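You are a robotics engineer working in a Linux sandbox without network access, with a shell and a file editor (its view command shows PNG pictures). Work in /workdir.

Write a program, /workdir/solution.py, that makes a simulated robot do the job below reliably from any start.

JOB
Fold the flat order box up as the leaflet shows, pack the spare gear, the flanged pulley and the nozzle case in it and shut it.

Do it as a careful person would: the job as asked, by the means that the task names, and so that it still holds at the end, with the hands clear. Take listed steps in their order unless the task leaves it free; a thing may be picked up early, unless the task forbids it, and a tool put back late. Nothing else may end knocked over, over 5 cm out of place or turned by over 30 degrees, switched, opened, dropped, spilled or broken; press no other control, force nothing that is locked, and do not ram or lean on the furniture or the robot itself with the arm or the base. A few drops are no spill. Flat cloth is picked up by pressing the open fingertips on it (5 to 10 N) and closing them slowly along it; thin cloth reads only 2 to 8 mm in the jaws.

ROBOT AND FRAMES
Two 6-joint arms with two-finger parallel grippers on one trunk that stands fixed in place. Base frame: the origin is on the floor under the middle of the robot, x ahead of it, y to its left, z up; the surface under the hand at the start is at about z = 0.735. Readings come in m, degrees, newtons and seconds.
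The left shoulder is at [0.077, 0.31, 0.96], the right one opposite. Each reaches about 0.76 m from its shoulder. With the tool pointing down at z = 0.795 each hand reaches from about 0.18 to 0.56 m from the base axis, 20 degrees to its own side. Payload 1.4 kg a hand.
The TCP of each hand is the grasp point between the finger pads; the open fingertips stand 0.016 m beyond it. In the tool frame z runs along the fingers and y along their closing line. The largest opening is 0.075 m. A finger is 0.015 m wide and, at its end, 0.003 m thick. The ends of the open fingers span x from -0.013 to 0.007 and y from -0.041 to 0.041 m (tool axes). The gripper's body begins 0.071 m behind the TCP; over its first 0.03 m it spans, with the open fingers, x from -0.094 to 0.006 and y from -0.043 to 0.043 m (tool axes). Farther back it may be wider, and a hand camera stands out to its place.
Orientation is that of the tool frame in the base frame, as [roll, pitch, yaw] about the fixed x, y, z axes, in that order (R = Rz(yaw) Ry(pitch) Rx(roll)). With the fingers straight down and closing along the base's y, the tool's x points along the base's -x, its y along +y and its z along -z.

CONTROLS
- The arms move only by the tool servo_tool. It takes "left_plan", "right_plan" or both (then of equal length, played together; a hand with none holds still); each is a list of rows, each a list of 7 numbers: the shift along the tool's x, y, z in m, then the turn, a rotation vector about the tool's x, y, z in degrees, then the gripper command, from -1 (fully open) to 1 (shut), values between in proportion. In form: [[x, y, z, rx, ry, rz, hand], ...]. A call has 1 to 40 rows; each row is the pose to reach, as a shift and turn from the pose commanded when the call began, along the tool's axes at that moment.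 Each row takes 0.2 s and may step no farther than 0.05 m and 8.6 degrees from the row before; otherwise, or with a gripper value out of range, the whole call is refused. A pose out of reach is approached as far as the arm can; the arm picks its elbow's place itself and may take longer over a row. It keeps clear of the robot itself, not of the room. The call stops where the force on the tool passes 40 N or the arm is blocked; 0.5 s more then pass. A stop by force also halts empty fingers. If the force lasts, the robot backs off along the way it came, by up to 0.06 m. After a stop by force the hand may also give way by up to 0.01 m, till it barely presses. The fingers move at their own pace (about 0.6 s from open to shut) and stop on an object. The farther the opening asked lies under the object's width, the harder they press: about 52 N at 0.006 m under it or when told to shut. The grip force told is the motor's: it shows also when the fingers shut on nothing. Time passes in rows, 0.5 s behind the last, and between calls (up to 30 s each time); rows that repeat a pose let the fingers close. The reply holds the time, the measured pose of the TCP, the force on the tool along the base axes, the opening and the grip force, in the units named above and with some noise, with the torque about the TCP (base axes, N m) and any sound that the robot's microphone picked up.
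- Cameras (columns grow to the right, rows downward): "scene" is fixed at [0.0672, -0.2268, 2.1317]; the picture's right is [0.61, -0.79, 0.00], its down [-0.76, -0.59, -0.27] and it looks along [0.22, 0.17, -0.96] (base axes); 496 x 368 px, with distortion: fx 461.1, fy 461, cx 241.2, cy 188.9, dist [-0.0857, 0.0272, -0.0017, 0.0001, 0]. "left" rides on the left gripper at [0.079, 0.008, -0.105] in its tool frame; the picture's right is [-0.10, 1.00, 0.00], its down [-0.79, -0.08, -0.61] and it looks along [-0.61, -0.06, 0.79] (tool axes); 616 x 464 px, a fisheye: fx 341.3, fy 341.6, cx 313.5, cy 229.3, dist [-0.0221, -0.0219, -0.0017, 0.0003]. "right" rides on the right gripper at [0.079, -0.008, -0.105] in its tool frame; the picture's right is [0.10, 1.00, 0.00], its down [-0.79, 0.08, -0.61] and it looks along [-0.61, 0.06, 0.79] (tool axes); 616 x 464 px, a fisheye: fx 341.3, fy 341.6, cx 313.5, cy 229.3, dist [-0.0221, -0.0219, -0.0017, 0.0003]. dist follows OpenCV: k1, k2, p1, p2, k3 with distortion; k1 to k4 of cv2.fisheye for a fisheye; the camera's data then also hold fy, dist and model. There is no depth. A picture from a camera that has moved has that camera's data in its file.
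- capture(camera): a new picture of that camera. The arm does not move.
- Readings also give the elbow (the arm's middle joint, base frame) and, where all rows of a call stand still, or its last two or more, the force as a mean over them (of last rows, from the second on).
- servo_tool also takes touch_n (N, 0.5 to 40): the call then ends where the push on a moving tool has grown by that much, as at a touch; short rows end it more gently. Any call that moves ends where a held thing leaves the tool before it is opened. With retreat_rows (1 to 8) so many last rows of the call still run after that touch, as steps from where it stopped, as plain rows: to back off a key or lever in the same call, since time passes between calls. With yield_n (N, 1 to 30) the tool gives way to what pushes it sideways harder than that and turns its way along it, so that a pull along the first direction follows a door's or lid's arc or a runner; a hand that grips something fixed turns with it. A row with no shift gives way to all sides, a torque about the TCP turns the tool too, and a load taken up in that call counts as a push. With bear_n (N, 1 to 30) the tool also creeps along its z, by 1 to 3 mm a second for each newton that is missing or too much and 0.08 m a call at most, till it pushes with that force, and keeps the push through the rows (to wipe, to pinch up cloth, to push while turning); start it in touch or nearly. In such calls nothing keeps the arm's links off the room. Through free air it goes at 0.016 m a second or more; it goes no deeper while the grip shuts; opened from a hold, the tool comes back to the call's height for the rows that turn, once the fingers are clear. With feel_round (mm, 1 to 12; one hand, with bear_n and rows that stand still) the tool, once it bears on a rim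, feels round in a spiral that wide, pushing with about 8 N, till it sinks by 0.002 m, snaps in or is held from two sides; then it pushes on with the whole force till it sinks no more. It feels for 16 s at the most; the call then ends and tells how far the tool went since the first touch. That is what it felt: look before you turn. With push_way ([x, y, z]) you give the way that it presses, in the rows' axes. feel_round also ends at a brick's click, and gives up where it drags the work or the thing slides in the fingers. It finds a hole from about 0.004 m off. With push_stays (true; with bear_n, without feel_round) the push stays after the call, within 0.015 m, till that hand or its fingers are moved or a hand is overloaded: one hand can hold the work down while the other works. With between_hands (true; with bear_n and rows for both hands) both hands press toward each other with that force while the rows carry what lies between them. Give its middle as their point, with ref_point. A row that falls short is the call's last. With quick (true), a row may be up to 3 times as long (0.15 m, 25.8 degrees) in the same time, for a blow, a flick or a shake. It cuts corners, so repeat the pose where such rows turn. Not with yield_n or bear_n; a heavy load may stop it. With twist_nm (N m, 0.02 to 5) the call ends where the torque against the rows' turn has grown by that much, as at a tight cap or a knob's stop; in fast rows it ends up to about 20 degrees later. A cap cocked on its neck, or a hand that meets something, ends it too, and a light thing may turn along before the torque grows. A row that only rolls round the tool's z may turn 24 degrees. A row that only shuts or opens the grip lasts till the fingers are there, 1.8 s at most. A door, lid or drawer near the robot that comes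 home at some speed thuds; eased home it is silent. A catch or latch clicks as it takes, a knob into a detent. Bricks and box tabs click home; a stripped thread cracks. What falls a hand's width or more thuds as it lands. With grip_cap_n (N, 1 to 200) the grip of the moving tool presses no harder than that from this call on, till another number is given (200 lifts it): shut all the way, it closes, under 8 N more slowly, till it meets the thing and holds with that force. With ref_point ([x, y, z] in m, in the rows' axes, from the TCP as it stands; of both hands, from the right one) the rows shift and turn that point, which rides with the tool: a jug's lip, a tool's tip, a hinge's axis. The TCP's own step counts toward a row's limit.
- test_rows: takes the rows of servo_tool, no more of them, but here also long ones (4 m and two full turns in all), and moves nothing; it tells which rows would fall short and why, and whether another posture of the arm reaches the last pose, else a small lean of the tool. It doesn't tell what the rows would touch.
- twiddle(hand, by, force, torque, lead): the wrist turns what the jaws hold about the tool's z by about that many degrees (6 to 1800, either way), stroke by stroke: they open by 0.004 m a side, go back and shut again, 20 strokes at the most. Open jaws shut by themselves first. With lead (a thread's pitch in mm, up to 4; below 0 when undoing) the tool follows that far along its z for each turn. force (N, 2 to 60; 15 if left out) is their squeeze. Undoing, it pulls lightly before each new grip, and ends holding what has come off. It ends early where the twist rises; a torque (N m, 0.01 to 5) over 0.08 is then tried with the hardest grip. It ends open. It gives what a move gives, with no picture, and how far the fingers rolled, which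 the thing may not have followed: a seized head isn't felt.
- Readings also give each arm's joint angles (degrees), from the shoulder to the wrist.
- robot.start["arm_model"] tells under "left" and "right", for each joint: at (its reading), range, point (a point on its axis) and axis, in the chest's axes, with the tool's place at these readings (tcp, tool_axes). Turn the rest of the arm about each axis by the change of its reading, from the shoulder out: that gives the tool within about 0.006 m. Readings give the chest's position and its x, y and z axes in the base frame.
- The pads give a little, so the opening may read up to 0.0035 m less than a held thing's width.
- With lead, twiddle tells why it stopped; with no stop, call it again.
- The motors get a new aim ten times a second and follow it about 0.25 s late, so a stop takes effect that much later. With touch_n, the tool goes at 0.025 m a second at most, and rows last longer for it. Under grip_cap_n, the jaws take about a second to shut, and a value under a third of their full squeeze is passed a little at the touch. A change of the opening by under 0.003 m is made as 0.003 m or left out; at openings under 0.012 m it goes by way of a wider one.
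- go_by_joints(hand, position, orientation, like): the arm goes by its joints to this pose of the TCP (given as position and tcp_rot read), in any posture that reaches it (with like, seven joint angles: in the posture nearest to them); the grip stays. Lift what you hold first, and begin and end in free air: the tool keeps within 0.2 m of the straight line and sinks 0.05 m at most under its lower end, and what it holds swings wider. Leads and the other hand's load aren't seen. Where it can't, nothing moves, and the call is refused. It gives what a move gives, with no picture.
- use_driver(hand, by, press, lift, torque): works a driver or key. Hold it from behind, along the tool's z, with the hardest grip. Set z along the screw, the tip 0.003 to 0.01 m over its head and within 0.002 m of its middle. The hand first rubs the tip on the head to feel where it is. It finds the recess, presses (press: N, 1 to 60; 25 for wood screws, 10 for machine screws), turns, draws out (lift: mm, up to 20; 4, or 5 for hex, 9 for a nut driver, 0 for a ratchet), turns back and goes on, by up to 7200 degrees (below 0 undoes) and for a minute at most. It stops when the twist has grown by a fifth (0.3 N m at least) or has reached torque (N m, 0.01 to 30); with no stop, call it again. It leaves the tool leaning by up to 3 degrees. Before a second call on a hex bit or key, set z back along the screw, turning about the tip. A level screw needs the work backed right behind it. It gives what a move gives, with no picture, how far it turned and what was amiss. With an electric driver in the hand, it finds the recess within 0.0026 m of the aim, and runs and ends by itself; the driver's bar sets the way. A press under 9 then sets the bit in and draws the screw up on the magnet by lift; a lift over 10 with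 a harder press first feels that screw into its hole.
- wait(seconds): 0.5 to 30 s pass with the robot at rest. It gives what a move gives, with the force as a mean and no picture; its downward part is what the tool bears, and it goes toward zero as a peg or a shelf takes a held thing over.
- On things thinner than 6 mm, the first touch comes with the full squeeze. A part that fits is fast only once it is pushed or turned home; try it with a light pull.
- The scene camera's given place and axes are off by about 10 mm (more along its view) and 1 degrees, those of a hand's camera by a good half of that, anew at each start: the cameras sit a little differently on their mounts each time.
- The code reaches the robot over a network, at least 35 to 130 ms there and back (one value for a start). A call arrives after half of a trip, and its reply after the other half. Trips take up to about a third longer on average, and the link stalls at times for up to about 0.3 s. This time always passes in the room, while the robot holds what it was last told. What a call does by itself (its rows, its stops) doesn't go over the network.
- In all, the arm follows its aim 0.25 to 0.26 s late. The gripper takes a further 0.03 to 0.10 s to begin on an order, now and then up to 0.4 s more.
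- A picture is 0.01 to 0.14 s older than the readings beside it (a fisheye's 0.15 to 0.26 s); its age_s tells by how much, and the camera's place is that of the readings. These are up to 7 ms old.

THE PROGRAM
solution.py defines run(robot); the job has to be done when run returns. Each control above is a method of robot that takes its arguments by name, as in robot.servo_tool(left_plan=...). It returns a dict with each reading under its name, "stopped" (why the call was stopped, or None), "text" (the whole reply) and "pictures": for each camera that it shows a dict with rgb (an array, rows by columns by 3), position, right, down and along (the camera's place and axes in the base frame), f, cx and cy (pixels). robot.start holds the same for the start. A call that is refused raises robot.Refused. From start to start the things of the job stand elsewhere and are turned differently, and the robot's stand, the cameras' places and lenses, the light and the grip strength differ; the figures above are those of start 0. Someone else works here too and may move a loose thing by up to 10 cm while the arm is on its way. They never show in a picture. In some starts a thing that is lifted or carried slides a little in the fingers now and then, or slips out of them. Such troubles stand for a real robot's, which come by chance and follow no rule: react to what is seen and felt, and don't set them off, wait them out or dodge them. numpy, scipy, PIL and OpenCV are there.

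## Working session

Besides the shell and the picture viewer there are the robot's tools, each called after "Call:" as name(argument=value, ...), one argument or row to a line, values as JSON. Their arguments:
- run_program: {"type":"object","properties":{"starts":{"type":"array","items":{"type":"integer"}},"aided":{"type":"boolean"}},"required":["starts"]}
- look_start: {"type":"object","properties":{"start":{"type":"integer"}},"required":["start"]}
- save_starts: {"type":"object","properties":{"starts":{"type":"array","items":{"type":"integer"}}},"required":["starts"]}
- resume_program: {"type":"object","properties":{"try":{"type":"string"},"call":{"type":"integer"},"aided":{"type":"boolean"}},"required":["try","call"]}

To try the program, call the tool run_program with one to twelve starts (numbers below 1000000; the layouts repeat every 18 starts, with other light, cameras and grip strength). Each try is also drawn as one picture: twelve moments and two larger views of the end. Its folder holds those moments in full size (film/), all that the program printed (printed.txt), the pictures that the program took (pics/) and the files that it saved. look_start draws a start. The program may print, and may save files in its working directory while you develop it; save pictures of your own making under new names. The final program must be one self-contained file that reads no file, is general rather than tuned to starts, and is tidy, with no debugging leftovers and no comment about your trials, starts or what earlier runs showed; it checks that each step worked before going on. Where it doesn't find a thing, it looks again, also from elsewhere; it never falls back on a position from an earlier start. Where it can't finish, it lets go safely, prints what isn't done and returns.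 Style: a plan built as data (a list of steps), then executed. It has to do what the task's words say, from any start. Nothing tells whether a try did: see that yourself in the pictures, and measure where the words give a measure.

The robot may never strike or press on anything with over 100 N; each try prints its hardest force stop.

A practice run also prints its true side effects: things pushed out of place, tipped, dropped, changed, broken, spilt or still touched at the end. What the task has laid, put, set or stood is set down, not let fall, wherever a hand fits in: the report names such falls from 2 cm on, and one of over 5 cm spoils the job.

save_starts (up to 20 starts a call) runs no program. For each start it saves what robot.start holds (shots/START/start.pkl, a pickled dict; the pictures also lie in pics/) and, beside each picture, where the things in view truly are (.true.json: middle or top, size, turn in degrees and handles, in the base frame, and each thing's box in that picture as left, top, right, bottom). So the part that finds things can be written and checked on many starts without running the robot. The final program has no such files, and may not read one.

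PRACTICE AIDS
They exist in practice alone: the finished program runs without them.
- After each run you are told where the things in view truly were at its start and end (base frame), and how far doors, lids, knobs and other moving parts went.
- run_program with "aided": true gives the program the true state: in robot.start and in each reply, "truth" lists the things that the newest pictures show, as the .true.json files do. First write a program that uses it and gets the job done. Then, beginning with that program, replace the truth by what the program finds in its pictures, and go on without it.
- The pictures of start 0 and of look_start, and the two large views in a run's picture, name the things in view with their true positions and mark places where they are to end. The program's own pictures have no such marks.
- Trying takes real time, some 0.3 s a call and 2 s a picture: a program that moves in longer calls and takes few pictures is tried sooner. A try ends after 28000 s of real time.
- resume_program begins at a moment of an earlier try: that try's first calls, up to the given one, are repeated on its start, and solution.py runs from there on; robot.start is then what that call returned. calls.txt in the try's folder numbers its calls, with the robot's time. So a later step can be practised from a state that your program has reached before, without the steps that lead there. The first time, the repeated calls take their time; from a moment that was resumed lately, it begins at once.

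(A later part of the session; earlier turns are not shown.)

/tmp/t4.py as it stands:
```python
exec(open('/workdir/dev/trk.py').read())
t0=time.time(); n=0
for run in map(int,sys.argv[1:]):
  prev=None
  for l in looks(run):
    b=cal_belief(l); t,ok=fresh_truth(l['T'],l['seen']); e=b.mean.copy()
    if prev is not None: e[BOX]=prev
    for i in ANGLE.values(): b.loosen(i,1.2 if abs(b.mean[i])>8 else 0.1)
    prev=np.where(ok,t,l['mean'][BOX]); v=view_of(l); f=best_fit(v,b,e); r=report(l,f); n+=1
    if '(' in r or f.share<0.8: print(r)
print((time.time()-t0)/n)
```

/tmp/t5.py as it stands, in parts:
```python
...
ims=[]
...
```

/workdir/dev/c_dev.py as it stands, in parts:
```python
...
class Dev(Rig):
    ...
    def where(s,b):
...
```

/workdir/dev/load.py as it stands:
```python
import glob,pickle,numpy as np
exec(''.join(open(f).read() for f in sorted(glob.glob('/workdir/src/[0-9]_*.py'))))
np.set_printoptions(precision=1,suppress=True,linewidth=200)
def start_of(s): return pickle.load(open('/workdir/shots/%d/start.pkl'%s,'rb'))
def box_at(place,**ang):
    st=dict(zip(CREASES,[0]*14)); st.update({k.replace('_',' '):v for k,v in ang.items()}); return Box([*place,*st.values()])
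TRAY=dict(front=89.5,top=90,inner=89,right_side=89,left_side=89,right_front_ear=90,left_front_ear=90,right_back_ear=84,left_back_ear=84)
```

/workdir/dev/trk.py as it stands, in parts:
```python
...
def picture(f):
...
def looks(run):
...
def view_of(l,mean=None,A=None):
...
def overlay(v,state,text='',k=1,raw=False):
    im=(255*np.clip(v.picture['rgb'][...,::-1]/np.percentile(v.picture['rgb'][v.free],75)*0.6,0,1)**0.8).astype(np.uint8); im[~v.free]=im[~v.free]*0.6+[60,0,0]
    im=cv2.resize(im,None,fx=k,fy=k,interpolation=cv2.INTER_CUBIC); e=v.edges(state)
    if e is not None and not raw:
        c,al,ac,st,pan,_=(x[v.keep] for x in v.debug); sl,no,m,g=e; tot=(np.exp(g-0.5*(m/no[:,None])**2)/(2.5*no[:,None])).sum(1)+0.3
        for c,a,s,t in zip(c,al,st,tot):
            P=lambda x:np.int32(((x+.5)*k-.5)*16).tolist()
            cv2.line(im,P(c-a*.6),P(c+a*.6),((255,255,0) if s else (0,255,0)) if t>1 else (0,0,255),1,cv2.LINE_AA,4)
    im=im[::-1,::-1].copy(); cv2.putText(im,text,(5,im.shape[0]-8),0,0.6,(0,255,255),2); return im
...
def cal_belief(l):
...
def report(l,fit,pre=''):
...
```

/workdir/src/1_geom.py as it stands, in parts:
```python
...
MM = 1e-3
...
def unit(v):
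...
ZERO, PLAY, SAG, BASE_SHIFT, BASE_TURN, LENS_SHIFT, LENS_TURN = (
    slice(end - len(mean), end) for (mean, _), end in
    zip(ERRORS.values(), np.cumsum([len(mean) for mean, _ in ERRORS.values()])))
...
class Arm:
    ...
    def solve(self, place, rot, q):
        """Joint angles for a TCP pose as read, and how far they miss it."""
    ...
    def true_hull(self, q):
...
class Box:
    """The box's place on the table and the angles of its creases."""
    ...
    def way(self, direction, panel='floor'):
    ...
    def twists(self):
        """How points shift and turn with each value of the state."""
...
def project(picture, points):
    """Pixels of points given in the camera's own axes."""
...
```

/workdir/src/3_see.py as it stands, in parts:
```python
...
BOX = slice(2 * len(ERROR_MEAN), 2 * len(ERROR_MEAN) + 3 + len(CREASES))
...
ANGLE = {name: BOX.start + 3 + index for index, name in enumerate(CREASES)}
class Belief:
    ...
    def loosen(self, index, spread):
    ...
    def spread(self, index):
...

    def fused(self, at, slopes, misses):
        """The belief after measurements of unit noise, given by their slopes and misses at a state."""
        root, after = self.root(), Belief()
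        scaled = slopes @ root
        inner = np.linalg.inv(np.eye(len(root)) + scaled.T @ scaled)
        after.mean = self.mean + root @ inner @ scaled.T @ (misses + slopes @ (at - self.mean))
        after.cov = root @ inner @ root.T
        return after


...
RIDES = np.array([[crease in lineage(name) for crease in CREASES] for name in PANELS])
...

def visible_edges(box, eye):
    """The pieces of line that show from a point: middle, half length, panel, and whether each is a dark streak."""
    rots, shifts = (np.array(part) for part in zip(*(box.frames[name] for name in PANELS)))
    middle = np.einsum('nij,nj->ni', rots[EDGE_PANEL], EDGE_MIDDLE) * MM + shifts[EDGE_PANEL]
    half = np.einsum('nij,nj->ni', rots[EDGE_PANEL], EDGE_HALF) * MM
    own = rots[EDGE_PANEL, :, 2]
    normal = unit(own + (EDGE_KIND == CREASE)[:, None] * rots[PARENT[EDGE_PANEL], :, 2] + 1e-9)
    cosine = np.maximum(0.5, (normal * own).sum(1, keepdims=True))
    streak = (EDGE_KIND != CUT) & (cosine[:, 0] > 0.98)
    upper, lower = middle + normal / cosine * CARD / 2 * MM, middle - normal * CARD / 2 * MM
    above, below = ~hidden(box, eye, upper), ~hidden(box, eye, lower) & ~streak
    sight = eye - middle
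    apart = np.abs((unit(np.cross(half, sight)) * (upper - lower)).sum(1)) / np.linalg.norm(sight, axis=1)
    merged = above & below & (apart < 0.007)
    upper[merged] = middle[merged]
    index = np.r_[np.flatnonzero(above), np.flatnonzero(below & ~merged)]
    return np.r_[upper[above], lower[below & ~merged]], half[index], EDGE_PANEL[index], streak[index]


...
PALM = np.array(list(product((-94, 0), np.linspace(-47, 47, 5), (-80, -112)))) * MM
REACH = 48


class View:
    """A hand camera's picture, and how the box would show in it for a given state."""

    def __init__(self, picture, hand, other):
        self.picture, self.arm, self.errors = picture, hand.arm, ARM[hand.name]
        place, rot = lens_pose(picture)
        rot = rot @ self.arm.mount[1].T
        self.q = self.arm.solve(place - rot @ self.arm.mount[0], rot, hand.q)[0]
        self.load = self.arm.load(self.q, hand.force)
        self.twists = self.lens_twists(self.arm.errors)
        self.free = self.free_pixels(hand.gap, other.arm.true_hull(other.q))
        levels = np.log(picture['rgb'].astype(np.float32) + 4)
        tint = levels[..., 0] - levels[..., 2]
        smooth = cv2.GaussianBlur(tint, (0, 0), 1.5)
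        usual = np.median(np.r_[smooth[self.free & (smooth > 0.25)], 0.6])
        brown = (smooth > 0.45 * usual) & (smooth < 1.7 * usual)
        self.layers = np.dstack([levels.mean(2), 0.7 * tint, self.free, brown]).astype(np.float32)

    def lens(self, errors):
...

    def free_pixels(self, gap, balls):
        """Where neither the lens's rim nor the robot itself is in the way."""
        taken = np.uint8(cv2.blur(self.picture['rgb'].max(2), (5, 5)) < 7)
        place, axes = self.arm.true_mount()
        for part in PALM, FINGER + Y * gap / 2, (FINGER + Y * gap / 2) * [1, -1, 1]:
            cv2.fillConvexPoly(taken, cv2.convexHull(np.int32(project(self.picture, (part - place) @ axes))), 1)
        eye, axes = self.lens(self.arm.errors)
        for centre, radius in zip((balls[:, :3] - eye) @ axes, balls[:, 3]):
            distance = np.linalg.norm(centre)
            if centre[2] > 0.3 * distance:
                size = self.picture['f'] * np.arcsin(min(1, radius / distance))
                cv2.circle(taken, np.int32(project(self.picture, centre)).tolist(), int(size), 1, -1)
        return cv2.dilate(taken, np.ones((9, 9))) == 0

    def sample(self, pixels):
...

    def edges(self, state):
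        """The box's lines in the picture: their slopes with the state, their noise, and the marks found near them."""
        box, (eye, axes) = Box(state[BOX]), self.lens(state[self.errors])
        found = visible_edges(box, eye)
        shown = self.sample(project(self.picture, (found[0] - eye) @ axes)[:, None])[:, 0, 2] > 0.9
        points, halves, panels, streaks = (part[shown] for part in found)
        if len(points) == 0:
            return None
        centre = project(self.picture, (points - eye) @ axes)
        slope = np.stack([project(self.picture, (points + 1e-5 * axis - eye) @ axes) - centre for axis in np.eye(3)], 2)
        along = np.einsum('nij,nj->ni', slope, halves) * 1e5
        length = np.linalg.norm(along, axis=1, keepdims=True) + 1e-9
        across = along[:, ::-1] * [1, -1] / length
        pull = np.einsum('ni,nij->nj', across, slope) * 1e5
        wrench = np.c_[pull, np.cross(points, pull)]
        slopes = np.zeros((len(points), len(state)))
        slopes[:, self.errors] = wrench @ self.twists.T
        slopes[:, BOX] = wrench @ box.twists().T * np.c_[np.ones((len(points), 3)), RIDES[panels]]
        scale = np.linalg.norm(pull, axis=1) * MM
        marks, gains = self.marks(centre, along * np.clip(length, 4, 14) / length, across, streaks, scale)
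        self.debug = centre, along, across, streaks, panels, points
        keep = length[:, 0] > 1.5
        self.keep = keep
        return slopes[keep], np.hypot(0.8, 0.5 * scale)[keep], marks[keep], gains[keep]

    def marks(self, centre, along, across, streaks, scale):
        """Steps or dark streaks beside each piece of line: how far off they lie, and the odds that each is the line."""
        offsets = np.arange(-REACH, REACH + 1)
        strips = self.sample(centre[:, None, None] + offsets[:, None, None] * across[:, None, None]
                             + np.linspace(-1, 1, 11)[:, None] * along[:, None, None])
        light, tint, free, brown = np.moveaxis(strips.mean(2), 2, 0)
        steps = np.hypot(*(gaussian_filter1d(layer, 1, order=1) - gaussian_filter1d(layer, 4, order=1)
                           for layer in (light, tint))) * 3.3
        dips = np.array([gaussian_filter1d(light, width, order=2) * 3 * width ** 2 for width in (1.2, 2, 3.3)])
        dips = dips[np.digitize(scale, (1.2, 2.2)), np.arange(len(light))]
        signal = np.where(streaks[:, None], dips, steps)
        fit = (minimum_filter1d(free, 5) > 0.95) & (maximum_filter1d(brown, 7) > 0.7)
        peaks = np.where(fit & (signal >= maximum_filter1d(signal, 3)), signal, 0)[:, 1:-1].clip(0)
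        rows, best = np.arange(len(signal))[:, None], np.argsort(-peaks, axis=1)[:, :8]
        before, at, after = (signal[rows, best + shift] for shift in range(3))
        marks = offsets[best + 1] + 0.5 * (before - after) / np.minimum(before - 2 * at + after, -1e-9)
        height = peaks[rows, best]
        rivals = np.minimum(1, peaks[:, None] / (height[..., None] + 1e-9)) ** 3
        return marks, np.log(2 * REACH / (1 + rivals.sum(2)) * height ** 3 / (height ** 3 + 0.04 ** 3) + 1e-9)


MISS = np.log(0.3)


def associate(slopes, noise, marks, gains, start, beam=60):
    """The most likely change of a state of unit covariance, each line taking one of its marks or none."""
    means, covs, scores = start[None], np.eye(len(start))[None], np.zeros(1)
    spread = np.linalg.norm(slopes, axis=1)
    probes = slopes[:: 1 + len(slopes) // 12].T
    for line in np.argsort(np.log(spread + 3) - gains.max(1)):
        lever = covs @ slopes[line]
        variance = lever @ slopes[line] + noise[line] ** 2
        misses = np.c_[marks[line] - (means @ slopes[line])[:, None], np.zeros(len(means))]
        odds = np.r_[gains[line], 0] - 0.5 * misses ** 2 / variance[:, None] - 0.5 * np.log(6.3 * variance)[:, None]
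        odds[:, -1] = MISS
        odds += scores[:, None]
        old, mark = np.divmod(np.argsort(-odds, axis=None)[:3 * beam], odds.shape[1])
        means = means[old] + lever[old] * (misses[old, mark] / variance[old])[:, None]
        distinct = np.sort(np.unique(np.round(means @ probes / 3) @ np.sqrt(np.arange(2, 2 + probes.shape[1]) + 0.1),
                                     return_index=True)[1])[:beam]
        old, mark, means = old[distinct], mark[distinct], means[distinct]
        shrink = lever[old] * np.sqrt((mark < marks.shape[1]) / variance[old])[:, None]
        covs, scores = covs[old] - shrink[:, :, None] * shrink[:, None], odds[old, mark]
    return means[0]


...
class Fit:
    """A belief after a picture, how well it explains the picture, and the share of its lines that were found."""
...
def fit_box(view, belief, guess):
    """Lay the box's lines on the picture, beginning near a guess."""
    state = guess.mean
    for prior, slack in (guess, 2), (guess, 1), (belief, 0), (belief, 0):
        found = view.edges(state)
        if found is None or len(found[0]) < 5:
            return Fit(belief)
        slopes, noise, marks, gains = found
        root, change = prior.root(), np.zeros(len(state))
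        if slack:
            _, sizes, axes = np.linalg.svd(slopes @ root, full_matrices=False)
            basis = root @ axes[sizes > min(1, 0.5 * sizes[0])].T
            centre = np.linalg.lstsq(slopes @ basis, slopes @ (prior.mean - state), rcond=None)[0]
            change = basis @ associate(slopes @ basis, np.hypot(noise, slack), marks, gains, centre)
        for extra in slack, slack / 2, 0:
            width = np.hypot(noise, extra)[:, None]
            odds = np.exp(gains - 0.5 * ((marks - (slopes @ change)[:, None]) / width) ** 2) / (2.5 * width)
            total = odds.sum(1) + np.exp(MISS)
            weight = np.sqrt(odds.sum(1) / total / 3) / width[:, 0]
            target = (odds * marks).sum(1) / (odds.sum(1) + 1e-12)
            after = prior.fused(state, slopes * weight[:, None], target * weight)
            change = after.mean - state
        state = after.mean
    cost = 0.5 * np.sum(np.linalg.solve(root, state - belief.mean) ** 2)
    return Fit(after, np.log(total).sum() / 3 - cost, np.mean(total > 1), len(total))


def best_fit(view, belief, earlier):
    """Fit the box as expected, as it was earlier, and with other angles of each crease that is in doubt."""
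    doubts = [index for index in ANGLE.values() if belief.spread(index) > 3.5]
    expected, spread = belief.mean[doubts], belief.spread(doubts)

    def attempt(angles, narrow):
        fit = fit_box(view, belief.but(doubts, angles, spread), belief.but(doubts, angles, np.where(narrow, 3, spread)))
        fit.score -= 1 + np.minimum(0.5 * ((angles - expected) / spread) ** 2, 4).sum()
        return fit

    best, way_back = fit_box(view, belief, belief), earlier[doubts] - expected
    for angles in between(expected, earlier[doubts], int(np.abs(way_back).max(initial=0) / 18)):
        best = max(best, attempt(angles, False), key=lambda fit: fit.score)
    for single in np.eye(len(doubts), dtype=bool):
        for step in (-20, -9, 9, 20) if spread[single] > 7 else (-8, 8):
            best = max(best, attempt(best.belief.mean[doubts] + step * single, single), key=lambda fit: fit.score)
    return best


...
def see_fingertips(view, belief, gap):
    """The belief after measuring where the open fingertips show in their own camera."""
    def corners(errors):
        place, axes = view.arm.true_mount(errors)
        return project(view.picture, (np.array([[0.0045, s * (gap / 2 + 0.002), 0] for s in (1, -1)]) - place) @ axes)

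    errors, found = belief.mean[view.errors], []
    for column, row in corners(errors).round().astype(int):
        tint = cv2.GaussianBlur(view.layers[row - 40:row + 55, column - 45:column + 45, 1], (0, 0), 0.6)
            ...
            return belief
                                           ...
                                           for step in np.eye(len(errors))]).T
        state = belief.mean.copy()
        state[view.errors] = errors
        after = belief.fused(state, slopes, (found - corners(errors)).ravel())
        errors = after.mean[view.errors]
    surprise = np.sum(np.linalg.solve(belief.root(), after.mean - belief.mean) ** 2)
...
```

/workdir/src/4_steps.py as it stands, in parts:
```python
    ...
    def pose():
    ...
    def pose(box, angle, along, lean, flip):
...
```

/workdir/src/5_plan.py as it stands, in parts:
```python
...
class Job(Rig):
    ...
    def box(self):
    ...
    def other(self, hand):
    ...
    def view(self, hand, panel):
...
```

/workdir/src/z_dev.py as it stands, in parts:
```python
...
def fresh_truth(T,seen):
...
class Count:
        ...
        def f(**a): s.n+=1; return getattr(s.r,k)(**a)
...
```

View /workdir/m0.png

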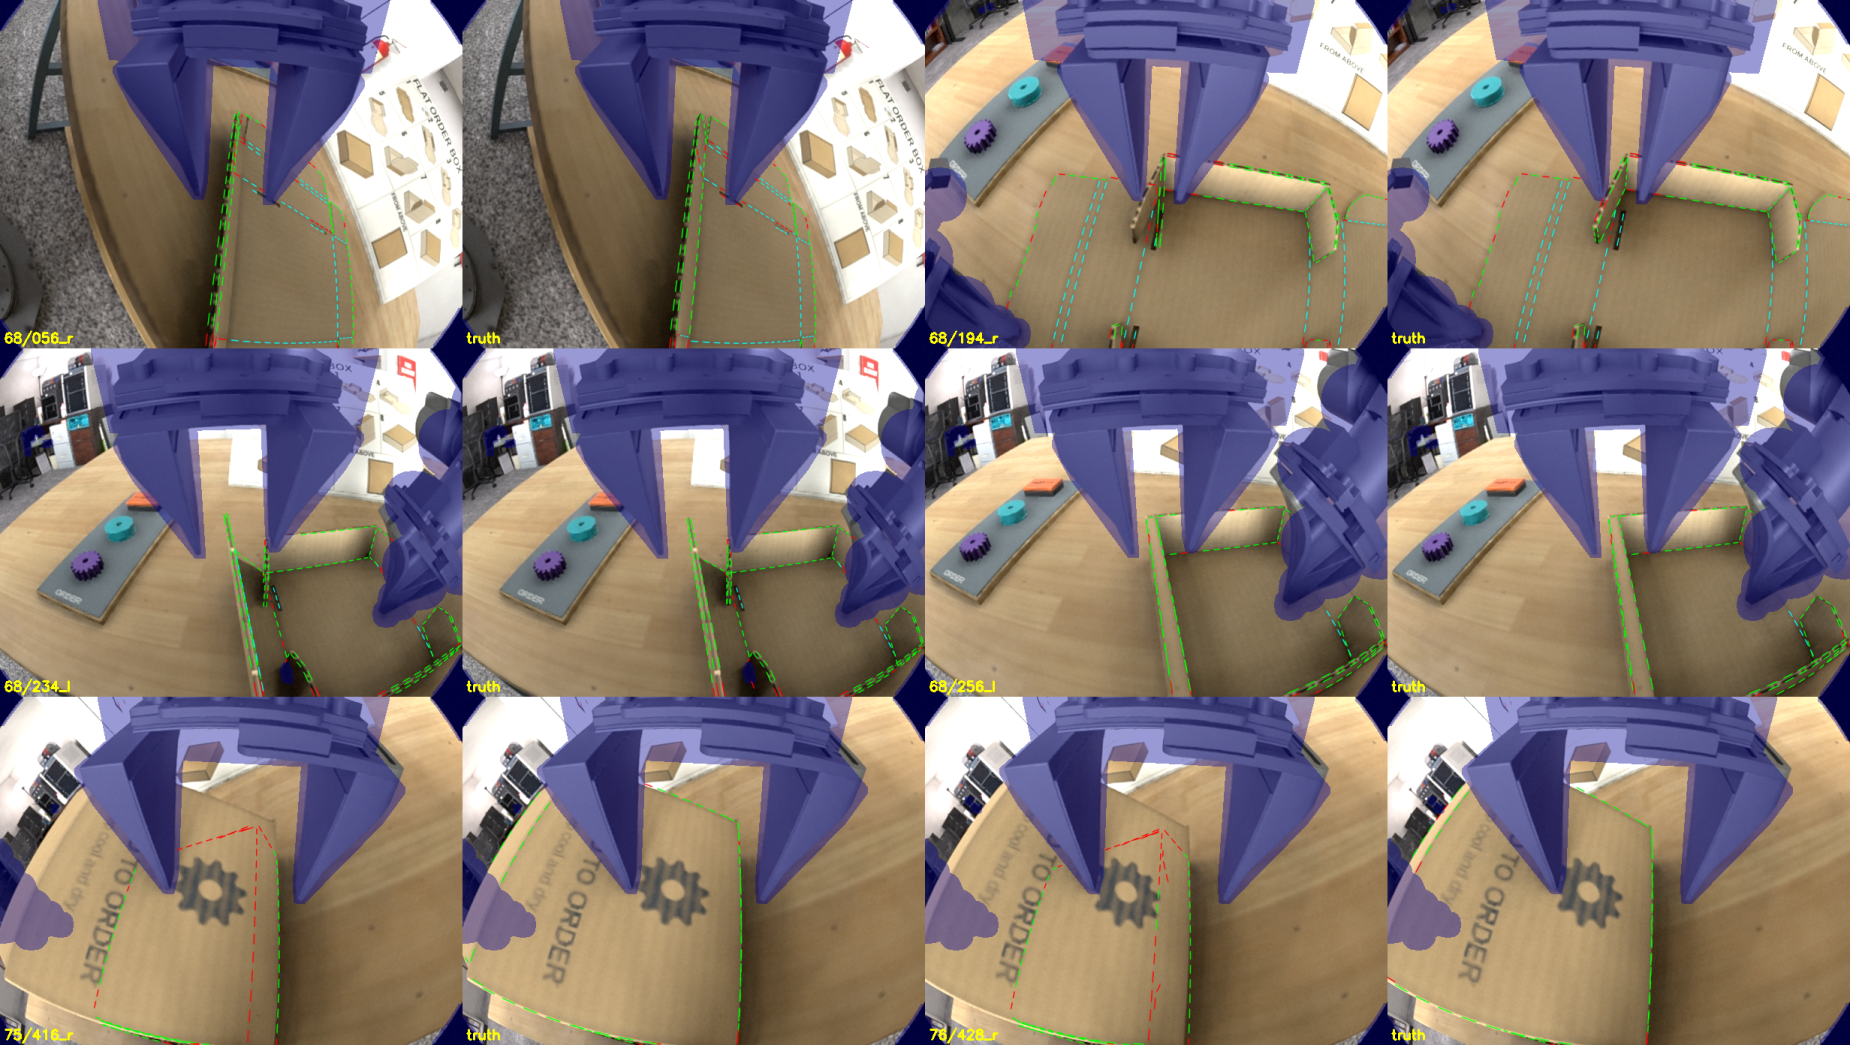

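```bash
cd /workdir; python3 - <<'E'
s=open('src/3_see.py').read()
a=s.index("    def edges(self, state):"); b=s.index("    def marks(self")
s=s[:a]+'''    def lines(self, box, eye, axes):
        """The box's pieces of line that show from a camera pose."""
        found = visible_edges(box, eye)
        shown = self.sample(project(self.picture, (found[0] - eye) @ axes)[:, None])[:, 0, 2] > 0.9
        points, halves, panels, streaks = (part[shown] for part in found)
        centre = project(self.picture, (points - eye) @ axes)
        slope = np.stack([project(self.picture, (points + 1e-5 * axis - eye) @ axes) - centre for axis in np.eye(3)], 2)
        along = np.einsum('nij,nj->ni', slope, halves) * 1e5
        length = np.linalg.norm(along, axis=1, keepdims=True) + 1e-9
        across, along = along[:, ::-1] * [1, -1] / length, along * np.clip(length, 4, 14) / length
        pull = np.einsum('ni,nij->nj', across, slope) * 1e5
        wrench = np.c_[pull, np.cross(points, pull)]
        slopes = np.zeros((len(points), BOX.stop))
        slopes[:, self.errors] = wrench @ self.twists.T
        slopes[:, BOX] = wrench @ box.twists().T * np.c_[np.ones((len(points), 3)), RIDES[panels]]
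        apart = centre - centre[:, None]
        overlap = np.maximum(0, 1 - np.abs(np.einsum('nmi,ni->nm', apart, unit(along + 1e-9))) / np.clip(2 * length, 8, 28))
        crowd = (overlap * np.exp(-(np.einsum('nmi,ni->nm', apart, across) / 4) ** 2)).sum(1)
        return Lines(centre, along, across, streaks, np.linalg.norm(pull, axis=1) * MM, slopes,
                     np.minimum(1, length[:, 0] / 4) / crowd)

'''+s[b:]
s=s.replace('''    def marks(self, centre, along, across, streaks, scale):
''','''    def marks(self, lines):
''')
s=s.replace('''        strips = self.sample(centre[:, None, None] + offsets[:, None, None] * across[:, None, None]
                             + np.linspace(-1, 1, 11)[:, None] * along[:, None, None])''','''        strips = self.sample(lines.centre[:, None, None] + offsets[:, None, None] * lines.across[:, None, None]
                             + np.linspace(-1, 1, 11)[:, None] * lines.along[:, None, None])''')
s=s.replace("np.digitize(scale, (1.2, 2.2))","np.digitize(lines.scale, (1.2, 2.2))").replace("np.where(streaks[:, None], dips, steps)","np.where(lines.streak[:, None], dips, steps)")
s=s.replace('''REACH = 48

''','''REACH = 48


@dataclass
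class Lines:
    """Pieces of line in a picture, with the pixels to a mm, their shifts with the state, and how much each counts."""
    centre: np.ndarray
    along: np.ndarray
    across: np.ndarray
    streak: np.ndarray
    scale: np.ndarray
    slopes: np.ndarray
    weight: np.ndarray

''')
s=s.replace("def associate(slopes, noise, marks, gains, start, beam=60):","def associate(slopes, noise, marks, gains, weights, start, beam=60):")
s=s.replace('''        odds[:, -1] = MISS
        odds += scores[:, None]
''','''        odds[:, -1] = MISS
        odds = scores[:, None] + weights[line] * odds
''')
a=s.index("    state = guess.mean\n"); b=s.index("def best_fit")
s=s[:a]+'''    state = guess.mean
    for prior, slack in (guess, 2), (guess, 1), (belief, 0), (belief, 0):
        lines = view.lines(Box(state[BOX]), *view.lens(state[view.errors]))
        if len(lines.weight) < 5:
            return Fit(belief)
        slopes, noise, (marks, gains) = lines.slopes, np.hypot(0.8, 0.5 * lines.scale), view.marks(lines)
        root, change = prior.root(), np.zeros(len(state))
        if slack:
            _, sizes, axes = np.linalg.svd(slopes @ root, full_matrices=False)
            basis = root @ axes[sizes > min(1, 0.5 * sizes[0])].T
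            centre = np.linalg.lstsq(slopes @ basis, slopes @ (prior.mean - state), rcond=None)[0]
            change = basis @ associate(slopes @ basis, np.hypot(noise, slack), marks, gains, lines.weight, centre)
        for extra in slack, slack / 2, 0:
            width = np.hypot(noise, extra)[:, None]
            odds = np.exp(gains - 0.5 * ((marks - (slopes @ change)[:, None]) / width) ** 2) / (2.5 * width)
            total = odds.sum(1) + np.exp(MISS)
            weight = np.sqrt(lines.weight * odds.sum(1) / total / 3) / width[:, 0]
            target = (odds * marks).sum(1) / (odds.sum(1) + 1e-12)
            after = prior.fused(state, slopes * weight[:, None], target * weight)
            change = after.mean - state
        state = after.mean
    cost = 0.5 * np.sum(np.linalg.solve(root, state - belief.mean) ** 2)
    return Fit(after, lines.weight @ np.log(total) / 3 - cost, np.average(total > 1, weights=lines.weight),
               lines.weight.sum())


'''+s[b:]
s=s.replace('''    doubts = [index for index in ANGLE.values() if belief.spread(index) > 3.5]
''','''    doubts = [index for index in ANGLE.values() if belief.spread(index) > 3.5 or abs(belief.mean - earlier)[index] > 12]
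''')
s=s.replace("    expected, spread = belief.mean[doubts], belief.spread(doubts)\n","    expected, spread = belief.mean[doubts], np.maximum(6, belief.spread(doubts))\n")
s=s.replace('''        taken = np.uint8(cv2.blur(self.picture['rgb'].max(2), (5, 5)) < 7)
''','''        taken = np.uint8(cv2.blur(self.picture['rgb'].max(2), (5, 5)) < 7)
        cv2.circle(taken, (taken.shape[1] // 2, taken.shape[0] // 2), taken.shape[1] // 2, 0, -1)
''')
open('src/3_see.py','w').write(s)
s=open('dev/trk.py').read()
a=s.index("e=v.edges(state)"); b=s.index("        for c,a,s,t in zip")
s=s[:a]+'''L=v.lines(Box(state[BOX]),*v.lens(state[v.errors]))
    if len(L.weight) and not raw:
        c,al,st=L.centre,L.along,L.streak; m,g=v.marks(L); no=np.hypot(0.8,0.5*L.scale); tot=(np.exp(g-0.5*(m/no[:,None])**2)/(2.5*no[:,None])).sum(1)+0.3
'''+s[b:]
open('dev/trk.py','w').write(s)
E
export OMP_NUM_THREADS=1; (python3 /tmp/t4.py 68 70 > /tmp/o1 &  python3 /tmp/t4.py 71 75 76 77 >/tmp/o2; wait); cat /tmp/o1 /tmp/o2 | cut -c1-100
```

```text
68/056_r s1 n134 0.88   67 | 2 -1 0.2 rs+3(1)
68/105_l s2 n132 0.88   71 | -2 -2 -0.3 rs+6(1)
68/128_r s2 n154 0.95  105 | 2 1 0.3 lfe-11(9) lbe-6(16)
68/139_r s3 n148 0.95   99 | -2 -0 0.5 rfe-12(12) rbe-16(16)
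68/150_r s3 n128 0.90   79 | 0 -1 0.6 rfe+5(16)
68/205_r s8 n120 0.95   78 | -0 -2 -0.1 t-7(3) i+6(3)
68/214_r s8 n118 0.91   74 | 0 -0 -0.0 t-7(3) i+6(3)
68/227_l s9 n135 0.92   81 | -0 1 -0.1 f+6(1) t-8(3)
68/234_l s10 n127 0.90   73 | -0 1 0.2 t-3(3) ls+3(1)
68/256_l s11 n87 0.92   55 | 1 -1 -0.0 t+4(5) i-6(11)
70/287_r s14 n85 0.92   51 | 5 2 -0.2 b-3(1) l+3(1)
70/292_r s14 n136 0.91   81 | 2 0 1.2 b-4(1) l+6(1)
70/295_r s15 n100 0.90   48 | 0 -0 0.0 l+3(1)
70/300_r s15 n161 0.85   73 | 0 1 -0.4 b-4(1) l+4(1) fl+5(0)
70/307_r s16 n101 0.93   53 | 1 -0 1.2 b-5(1) l+6(1) lw+3(1)
70/314_r s16 n97 0.93   56 | 4 -2 1.2 b-5(1) l+5(1) lw+4(1)
70/321_r s16 n102 0.93   56 | 1 1 0.4 b-5(1) l+5(1) lw+3(1)
0.5493844024470595
71/292_r s14 n137 0.92   78 | 5 2 0.5 b-5(1) l+5(1)
71/300_r s15 n175 0.83   70 | 0 2 0.4 b-5(1) l+4(1) fl+6(0) lw-108(2)
71/307_r s16 n96 0.90   59 | -0 -1 1.0 fl-3(0)
71/315_r s17 n80 0.87   39 | -1 -1 -0.3 rw+3(1)
71/360_l s21 n0 0.00    0 | 0 0 0.0 
71/392_r s22 n68 0.64    9 | -13 -109 2.0 b+40(1) l+58(1) fl+35(8) rbe+5(2) rw+3(1)
71/396_l s22 n174 0.89   99 | -0 -0 0.0 l+3(1) lbe+4(1)
71/402_l s22 n51 0.87   34 | -1 0 1.0 l-4(1)
71/421_r s22 n107 0.51   13 | -12 -107 0.7 b+52(2) l+54(1) fl+35(8) rbe+5(2)
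71/425_l s22 n174 0.89  100 | -0 -0 0.0 l+3(1) lbe+4(1)
71/450_r s22 n49 0.60    4 | -12 -107 1.3 b+26(3) l+24(3) fl+24(8) rbe+5(2)
75/284_r s13 n99 0.96   70 | -2 0 0.3 b-3(1) l+3(1)
75/293_r s14 n137 0.92   78 | 3 1 0.2 b-5(1) l+6(1)
75/301_r s15 n165 0.88   84 | 1 1 0.4 b-3(1) l+3(1)
75/316_r s17 n71 0.93   35 | -2 -1 0.8 b-3(1) l+3(1) rw+4(1)
75/334_r s18 n119 0.94   77 | -1 -1 0.2 b+3(1) l-3(1)
75/368_l s21 n0 0.00    0 | 0 0 0.0 
75/390_r s22 n71 0.94   49 | -1 -0 0.6 l+4(1) fl-3(1)
75/404_l s23 n114 0.88   66 | -2 -3 -0.3 rbe-3(1) lbe-3(1)
75/416_r s23 n70 0.59   23 | -0 -1 1.1 b+17(1) l+32(1) fl+43(8)
75/423_r s23 n70 0.56    5 | -0 -0 0.0 b+15(1) l+4(1)
75/429_l s23 n141 0.93   84 | -5 -5 0.1 l+3(2) rbe-18(1) lbe-17(1)
75/441_r s23 n73 0.91   26 | 1 -12 0.2 fl-25(8)
75/445_l s23 n122 0.74   26 | -7 17 0.0 fl+5(1)
76/414_l s23 n84 0.93   55 | -2 -0 0.1 b-3(2) l+5(2) rbe-4(1) lbe-3(1)
76/428_r s23 n69 0.62   16 | -1 -7 0.9 b+21(1) l+37(1) fl+29(8)
76/432_l s23 n161 0.78   68 | -0 -1 -0.0 b+16(1) l+7(1)
76/448_l s23 n77 0.77   27 | -1 -1 1.1 b-38(3) l-24(5) rbe-3(1) lbe-3(1)
76/462_r s23 n72 0.65   23 | -1 -6 1.2 b+26(1) l+33(1) fl+29(8)
76/466_l s23 n162 0.77   61 | -0 -1 0.0 b+18(1) l+9(1)
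76/482_l s23 n72 0.77   30 | -0 -1 0.0 b-57(2) l-16(6) rbe-3(1) lbe-3(1)
76/496_r s23 n72 0.65   16 | -1 -10 1.0 b+26(1) l+36(1) fl+25(8)
77/415_l s23 n83 0.75   30 | -0 -1 0.2 b-21(3) l-15(4) rbe-3(1) lbe-3(1)
77/438_r s23 n94 0.92   56 | 2 3 0.0 b-4(1) fl+3(8)
0.4224016297431219
```

```bash
cd /workdir; python3 /tmp/t5.py 71/300 76/448 77/415 70/292 | cut -c1-150
```

```text
71/300_r s15 n175 0.83   70 | 0 2 0.4 b-5(1) l+4(1) fl+6(0) lw-108(2)
   T 71/300_r s15 n165 0.83   76 | 1 2 0.3 lw-3(2)
   [ 433.  -127.   130.    89.5   91.2   89.4   32.6   36.4   -5.7   89.3   89.6   82.8    nan   89.3   89.6    nan   80.7]
76/448_l s23 n77 0.77   27 | -1 -1 1.1 b-38(3) l-24(5) rbe-3(1) lbe-3(1)
   T 76/448_l s23 n102 0.51    3 | -0 2 -1.9 b-3(2)
   [399.  -96.  174.   89.4  89.7  89.4  87.6  67.6  58.8  89.3   nan  89.2  95.   89.3   nan  89.2  93.9]
77/415_l s23 n83 0.75   30 | -0 -1 0.2 b-21(3) l-15(4) rbe-3(1) lbe-3(1)
   T 77/415_l s23 n101 0.56    6 | 2 2 0.0 b-4(2)
   [398.  -94.  174.   89.4  90.2  88.9  89.4  65.1  58.1  89.3   nan  89.4  95.9  89.3   nan  89.4  94.6]
70/292_r s14 n136 0.91   81 | 2 0 1.2 b-4(1) l+6(1)
   T 70/292_r s14 n121 0.93   68 | 3 0 0.9 rw-3(2)
   [ 435.  -126.   131.    89.5   91.1   89.5   36.2   37.     0.4   89.3   89.6   83.7   78.7   89.3    nan   84.3    nan]
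```

View /workdir/m0.png

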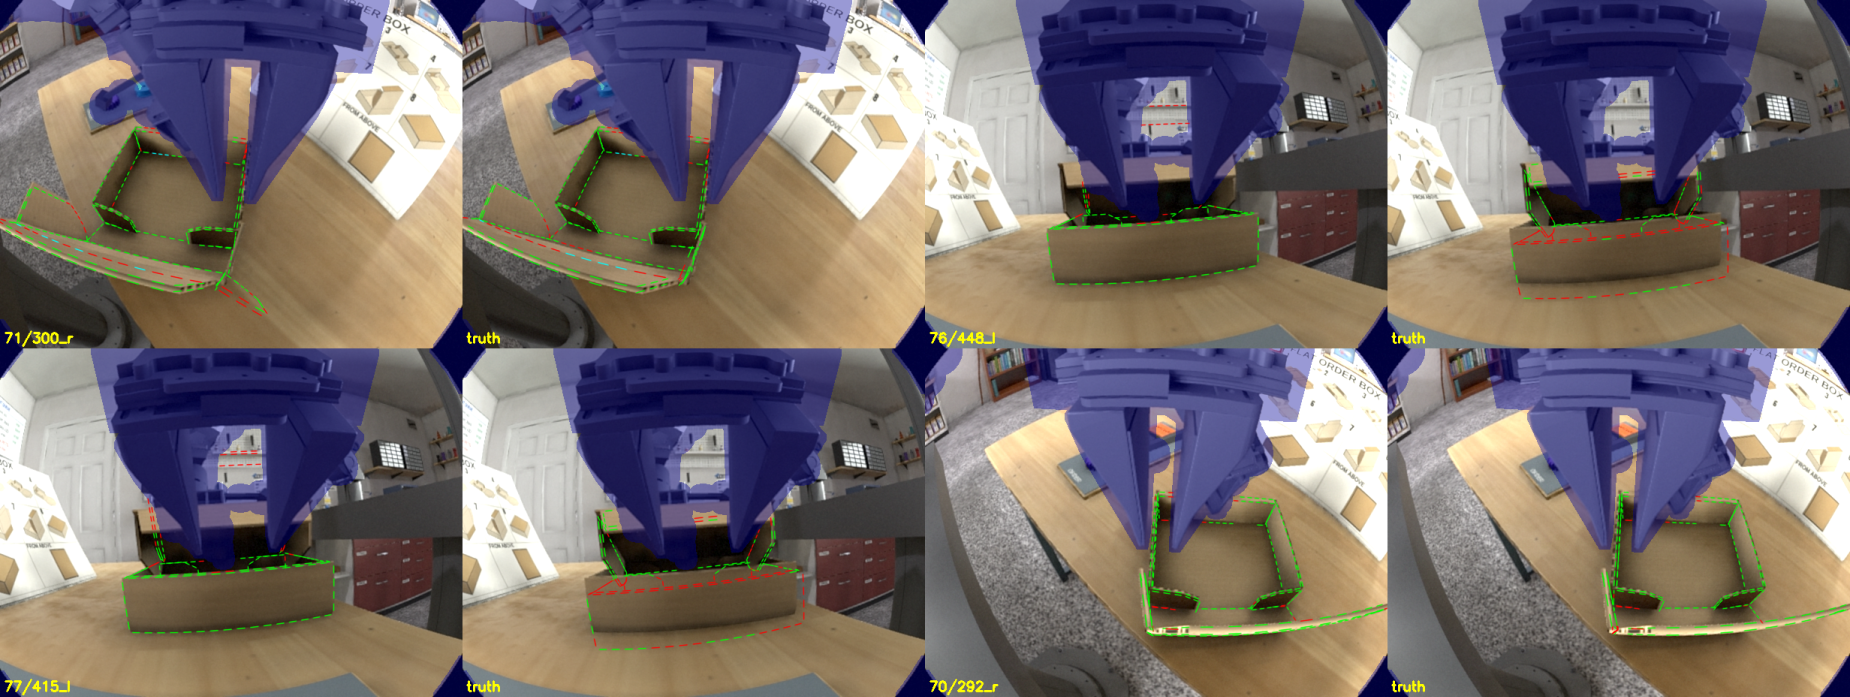

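```bash
cd /workdir; python3 - <<'E'
s=open('src/3_see.py').read()
a=s.index("        eye, axes = self.lens(self.arm.errors)\n        for centre, radius"); b=s.index("        return cv2.dilate(taken")
s=s[:a]+s[b:]
s=s.replace("    def free_pixels(self, gap, balls):\n        \"\"\"Where neither the lens's rim nor the robot itself is in the way.\"\"\"","    def free_pixels(self, gap):\n        \"\"\"Where neither the lens's rim nor the hand itself is in the way.\"\"\"")
s=s.replace("        self.free = self.free_pixels(hand.gap, other.arm.true_hull(other.q))\n","        self.free, self.balls = self.free_pixels(hand.gap), other.arm.true_hull(other.q)\n")
s=s.replace('''        points, halves, panels, streaks = (part[shown] for part in found)
''','''        points, halves, panels, streaks = (part[shown & ~screened(self.balls, eye, found[0])] for part in found)
''')
s=s.replace('''def visible_edges(box, eye):''','''def screened(balls, eye, points):
    """Which points lie behind one of the balls."""
    sight, centres = points - eye, balls[:, :3] - eye
    part = np.clip(centres @ sight.T / (sight * sight).sum(1), 0, 1)
    return (np.linalg.norm(part[..., None] * sight - centres[:, None], axis=2) < balls[:, 3:]).any(0)


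def visible_edges(box, eye):''')
open('src/3_see.py','w').write(s)
E
cat > /tmp/t8.py <<'E'
exec(open('/workdir/dev/trk.py').read())
_a=associate
for a in sys.argv[1:]:
    run,n=a.split('/'); L=looks(int(run)); k=[k for k,l in enumerate(L) if l['name'].startswith(a)][0]; l=L[k]
    b=cal_belief(l); t,ok=fresh_truth(l['T'],l['seen']); v=view_of(l)
    for i in ANGLE.values(): b.loosen(i,1.2 if abs(b.mean[i])>8 else 0.1)
    for beam in (20,60,200,600):
        associate=lambda *x:_a(*x,beam=beam); t0=time.time(); f=fit_box(v,b,b); print(beam,report(l,f),'%.2f'%(time.time()-t0))
    li=v.lines(Box(f.belief.mean[BOX]),*v.lens(f.belief.mean[v.errors])); d=li.slopes@(f.belief.mean-b.mean); print('   px',np.percentile(np.abs(d),[50,90]),'prior sd',np.percentile(np.linalg.norm(li.slopes@b.root(),axis=1),[50,90]),(f.belief.mean-b.mean)[v.errors][PLAY])
E
python3 /tmp/t8.py 71/300 76/448 77/415 76/482 68/056
```

```text
20 71/300_r s15 n139 0.88   68 | -0 2 1.5 l+3(1) fl+6(0) 0.15
60 71/300_r s15 n138 0.87   65 | -0 2 1.5 l+3(1) fl+6(0) 0.18
200 71/300_r s15 n139 0.86   66 | 0 2 1.5 l+3(1) fl+6(0) 0.22
600 71/300_r s15 n138 0.87   65 | 0 2 1.5 l+3(1) fl+6(0) 0.40
   px [3.3 6.2] prior sd [ 5.1 31.6] [-0.  -0.  -0.  -0.   0.1  0.1]
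20 76/448_l s23 n103 0.68   17 | -2 -6 -1.3 l-3(2) rbe-3(1) lbe-3(1) 0.11
60 76/448_l s23 n101 0.44   -8 | -7 7 0.6 l+3(2) rbe-3(1) lbe-3(1) 0.12
200 76/448_l s23 n98 0.45   -7 | -8 6 1.7 l+6(2) rbe-3(1) lbe-3(1) 0.16
600 76/448_l s23 n86 0.49   -4 | -6 9 0.7 l+5(2) rbe-3(1) lbe-3(1) 0.28
   px [19.  66.6] prior sd [ 6.1 36.2] [ 0.  -0.1 -0.1 -0.2 -0.3  0. ]
20 77/415_l s23 n111 0.54    5 | 1 3 0.9 l-7(2) rbe-3(1) lbe-3(1) 0.10
60 77/415_l s23 n109 0.56    8 | 1 2 0.1 b-7(2) rbe-3(1) lbe-4(1) 0.12
200 77/415_l s23 n97 0.90   62 | -1 -0 0.2 rbe-3(1) lbe-3(1) 0.16
600 77/415_l s23 n97 0.90   62 | -1 -0 0.2 rbe-3(1) lbe-3(1) 0.28
   px [0.9 7.2] prior sd [ 5.5 21.1] [-0.   0.   0.   0.  -0.   0.1]
20 76/482_l s23 n112 0.52    6 | 0 6 0.7 l-8(2) rbe-3(1) lbe-3(1) 0.10
60 76/482_l s23 n96 0.89   59 | -1 -1 -0.8 rbe-3(1) lbe-3(1) 0.11
200 76/482_l s23 n106 0.56   11 | 1 2 1.0 rbe-3(1) lbe-3(1) 0.16
600 76/482_l s23 n96 0.90   60 | -1 -1 -0.8 rbe-3(1) lbe-3(1) 0.27
   px [1.2 7.9] prior sd [ 5.4 21. ] [-0.   0.   0.  -0.  -0.1  0. ]
20 68/056_r s1 n139 0.72   41 | -7 8 -0.6  0.10
60 68/056_r s1 n126 0.86   53 | -7 9 -0.9 rs+10(1) 0.12
200 68/056_r s1 n126 0.86   53 | -7 9 -0.9 rs+10(1) 0.15
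600 68/056_r s1 n126 0.86   54 | -7 9 -0.9 rs+10(1) 0.23
   px [ 2.  13.6] prior sd [ 7.9 18.9] [-0.  -0.  -0.  -0.1 -0.3  0. ]
```

```bash
cd /workdir; python3 - <<'E'
s=open('src/3_see.py').read()
a=s.index("MISS = np.log(0.3)"); b=s.index("def best_fit")
s=s[:a]+'''MISS = 0.3


@dataclass
class Match:
    """Lines that shift in proportion to a state of unit covariance, each belonging to one of its marks or to none."""
    slopes: np.ndarray
    marks: np.ndarray
    gains: np.ndarray
    noise: np.ndarray
    weight: np.ndarray

    def propose(self, order, slack, beam=30):
        """A likely state, found by taking the lines one by one and keeping the best few choices."""
        size = self.slopes.shape[1]
        means, covs, scores = np.zeros((1, size)), np.eye(size)[None], np.zeros(1)
        probes = self.slopes[order[:12]].T
        for line in order:
            lever = covs @ self.slopes[line]
            variance = (lever @ self.slopes[line] + self.noise[line] ** 2 + slack ** 2)[:, None]
            misses = self.marks[line] - (means @ self.slopes[line])[:, None]
            odds = self.gains[line] - 0.5 * (misses ** 2 / variance + np.log(2 * np.pi * variance))
            odds = scores[:, None] + self.weight[line] * np.c_[odds, np.full(len(means), np.log(MISS))]
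            old, mark = np.divmod(np.argsort(-odds, axis=None)[:3 * beam], odds.shape[1])
            gain = lever[old] / variance[old] * (mark < misses.shape[1])[:, None]
            means = means[old] + gain * misses[old, mark % misses.shape[1], None]
            cells = np.round(means @ probes / 4) @ np.sqrt(np.arange(probes.shape[1]) + 2.1)
            kept = np.sort(np.unique(cells, return_index=True)[1])[:beam]
            old = old[kept]
            means, covs, scores = means[kept], covs[old] - gain[kept, :, None] * lever[old, None], odds[old, mark[kept]]
        return means[0]

    def refine(self, state, slack):
        """The nearest best state: its score, itself, and each line's odds, weight and wanted shift."""
        for extra in slack, slack / 2, 0, 0:
            width = np.hypot(self.noise, extra)[:, None]
            odds = np.exp(self.gains - 0.5 * ((self.marks - (self.slopes @ state)[:, None]) / width) ** 2) / (2.5 * width)
            total = odds.sum(1) + MISS
            weight = np.sqrt(self.weight * odds.sum(1) / total / 3) / width[:, 0]
            shifts = (odds * self.marks).sum(1) / (odds.sum(1) + 1e-12)
            scaled = self.slopes * weight[:, None]
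            state = np.linalg.solve(np.eye(len(state)) + scaled.T @ scaled, scaled.T @ (shifts * weight))
        return self.weight @ np.log(total) / 3 - state @ state / 2, state, total, weight, shifts


@dataclass
class Fit:
    """A belief after a picture, how well it explains the picture, and the share of its lines that were found."""
    belief: Belief
    score: float = 0
    share: float = 0
    lines: float = 0


def fit_box(view, belief, guess):
    """Lay the box's lines on the picture, beginning near a guess."""
    state, chance = guess.mean, np.random.default_rng(0)
    for prior, slack, proposals in (guess, 3, 4), (guess, 1.5, 2), (belief, 1, 0), (belief, 0, 0):
        lines = view.lines(Box(state[BOX]), *view.lens(state[view.errors]))
        if len(lines.weight) < 5:
            return Fit(belief)
        root, shifts, (marks, gains) = prior.root(), lines.slopes @ (state - prior.mean), view.marks(lines)
        _, sizes, axes = np.linalg.svd(lines.slopes @ root, full_matrices=False)
        basis = root @ axes[sizes > min(0.5, 0.5 * sizes[0])].T
        match = Match(lines.slopes @ basis, marks + shifts[:, None], gains, np.hypot(0.8, 0.5 * lines.scale), lines.weight)
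        starts = [np.linalg.lstsq(match.slopes, shifts, rcond=None)[0]] + [
            match.propose(np.argsort(chance.exponential(1 / lines.weight))[:60], slack / 2) for _ in range(proposals)]
        score, best, total, weight, shifts = max((match.refine(start, slack) for start in starts), key=lambda r: r[0])
        state = prior.mean + basis @ best
    return Fit(belief.fused(lines.slopes * weight[:, None], shifts * weight), score,
               np.average(total > 1, weights=lines.weight), lines.weight.sum())


'''+s[b:]
s=s.replace('''    def fused(self, at, slopes, misses):
        """The belief after measurements of unit noise, given by their slopes and misses at a state."""''','''    def fused(self, slopes, misses):
        """The belief after measurements of unit noise, given by their slopes and by how far the mean misses them."""''')
s=s.replace("scaled.T @ (misses + slopes @ (at - self.mean))","scaled.T @ misses")
s=s.replace('''        state = belief.mean.copy()
        state[view.errors] = errors
        after = belief.fused(state, slopes, (found - corners(errors)).ravel())
''','''        misses = (found - corners(errors)).ravel() + slopes[:, view.errors] @ (errors - belief.mean[view.errors])
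        after = belief.fused(slopes, misses)
''')
open('src/3_see.py','w').write(s)
s=open('/tmp/t4.py').read()
s=s.replace("  prev=None\n","  prev=None; step=None\n").replace("    if prev is not None: e[BOX]=prev\n","    if l['step']!=step: first=prev; step=l['step']\n    if first is not None: e[BOX]=first\n")
open('/tmp/t4.py','w').write(s)
E
export OMP_NUM_THREADS=1; (python3 /tmp/t4.py 68 70 > /tmp/o1 &  python3 /tmp/t4.py 71 75 76 77 >/tmp/o2; wait); cat /tmp/o1 /tmp/o2 | cut -c1-100
```

```text
68/105_l s2 n141 0.88   75 | -2 -2 -0.3 rs+3(1)
68/128_r s2 n153 0.95  104 | 2 1 0.3 lfe-14(9) lbe-6(16)
68/139_r s3 n152 0.95  102 | -2 -0 0.5 rfe-6(12) rbe-7(16)
68/150_r s3 n131 0.91   83 | 0 -0 0.5 rfe+5(16) rbe+3(16)
68/205_r s8 n120 0.95   78 | -0 -2 -0.1 t-7(3) i+6(3)
68/214_r s8 n117 0.95   79 | 0 -0 -0.1 t-7(3) i+6(3)
68/227_l s9 n138 0.95   86 | -0 1 -0.2 f+6(1) t-8(3)
68/234_l s10 n130 0.91   77 | -0 1 0.2 ls+3(1)
68/256_l s11 n99 0.92   60 | 1 1 -0.3 t+5(5) i-13(5)
68/280_r s13 n105 0.92   71 | -2 -1 0.4 b-3(1) l+3(1)
70/287_r s14 n84 0.92   54 | 2 -1 0.0 b-3(1) l+3(1)
70/292_r s14 n141 0.93   89 | 3 0 1.0 b-5(1) l+7(1)
70/295_r s15 n87 0.85   46 | 0 -0 0.0 l+6(1)
70/300_r s15 n163 0.87   77 | 0 1 -0.4 b-4(1) l+4(1) fl+5(0)
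70/303_r s16 n103 0.78   44 | 0 -0 -0.0 l+5(1)
70/307_r s16 n101 0.94   58 | 0 -1 1.0 b-5(1) l+6(1) lw+3(1)
70/310_r s16 n100 0.87   45 | -0 -0 0.0 l+3(1)
70/314_r s16 n95 0.86   51 | 3 -3 1.2 b-7(2) l+7(2) lw+60(3)
70/317_r s16 n107 0.91   59 | 0 -0 -0.9 l+3(1)
70/321_r s16 n101 0.88   55 | 1 -1 0.5 b-5(1) l+5(1) lw+67(2)
0.5467077708635174
71/292_r s14 n141 0.95   85 | 4 1 0.4 b-5(1) l+5(1) rw-4(1)
71/300_r s15 n166 0.85   78 | 1 2 0.8 fl+6(0)
71/307_r s16 n99 0.94   62 | 0 -0 1.1 fl-3(0)
71/315_r s17 n83 0.88   41 | -1 -1 -0.3 rw+3(1)
71/360_l s21 n0 0.00    0 | 0 0 0.0 
71/392_r s22 n106 0.54   12 | -13 -105 1.5 b+49(1) l+57(1) fl+35(8) rbe+5(2)
71/396_l s22 n174 0.89  100 | -0 -0 0.0 l+3(1) lbe+4(1)
71/402_l s22 n60 0.91   40 | -0 0 1.1 l-4(1)
71/421_r s22 n54 0.69    7 | -12 -107 0.4 b+31(3) l+23(3) fl+23(8) rbe+5(2) rw+3(1)
71/425_l s22 n174 0.90  100 | -0 -0 0.0 l+3(1) lbe+4(1)
71/450_r s22 n104 0.51   11 | -10 -106 1.9 b+55(1) l+52(1) fl+35(8) rbe+5(2)
75/284_r s13 n100 0.95   71 | -2 -0 0.2 b-3(1) l+3(1)
75/293_r s14 n138 0.94   85 | 3 1 0.2 b-5(1) l+5(1)
75/301_r s15 n165 0.85   80 | 2 0 0.6 lw+5(2)
75/308_r s16 n102 0.94   63 | 1 -0 0.5 lw-4(1)
75/316_r s17 n74 0.94   37 | -1 -0 0.7 b-3(1) l+4(1) rw+3(1)
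75/334_r s18 n119 0.94   78 | -0 -1 0.1 b+3(1) l-3(1)
75/368_l s21 n0 0.00    0 | 0 0 0.0 
75/390_r s22 n86 0.96   60 | -0 2 -0.0 l+3(1) fl-4(1)
75/404_l s23 n122 0.92   75 | -2 -3 -0.2 rbe-4(1) lbe-3(1)
75/416_r s23 n50 0.96   24 | -1 0 1.4 b-5(3) l+4(3) fl+44(8)
75/423_r s23 n72 0.95   46 | 0 0 -0.0 fl-3(2)
75/429_l s23 n151 0.93   87 | -4 -5 0.0 rbe-18(1) lbe-17(1)
75/441_r s23 n73 0.92   25 | 1 -12 0.1 fl-24(8)
75/445_l s23 n135 0.69   29 | -7 17 -0.0 b-11(1) l+10(1) fl+3(1)
76/414_l s23 n95 0.93   63 | -2 -1 0.1 rbe-4(1) lbe-3(1)
76/428_r s23 n67 0.74   20 | -1 -13 1.0 b+12(1) l+40(1) fl+29(8)
76/432_l s23 n159 0.79   66 | -0 -1 -0.0 b+16(1) l+6(1)
76/448_l s23 n97 0.86   57 | -2 -0 0.5 rbe-3(1) lbe-3(1)
76/462_r s23 n73 0.67   23 | -1 -5 1.1 b+24(1) l+34(1) fl+29(8)
76/466_l s23 n161 0.82   69 | -0 -1 0.0 b+15(1) l+6(1)
76/482_l s23 n96 0.90   59 | -1 -1 -0.8 rbe-3(1) lbe-3(1)
76/496_r s23 n67 0.62   18 | -2 -18 0.0 b+18(1) l+35(1) fl+25(8)
77/415_l s23 n97 0.91   62 | -1 -0 0.3 rbe-3(1) lbe-3(1)
77/438_r s23 n100 0.94   62 | 0 1 0.0 b-4(1) l+3(1) fl+3(8)
0.41121213209061397
```

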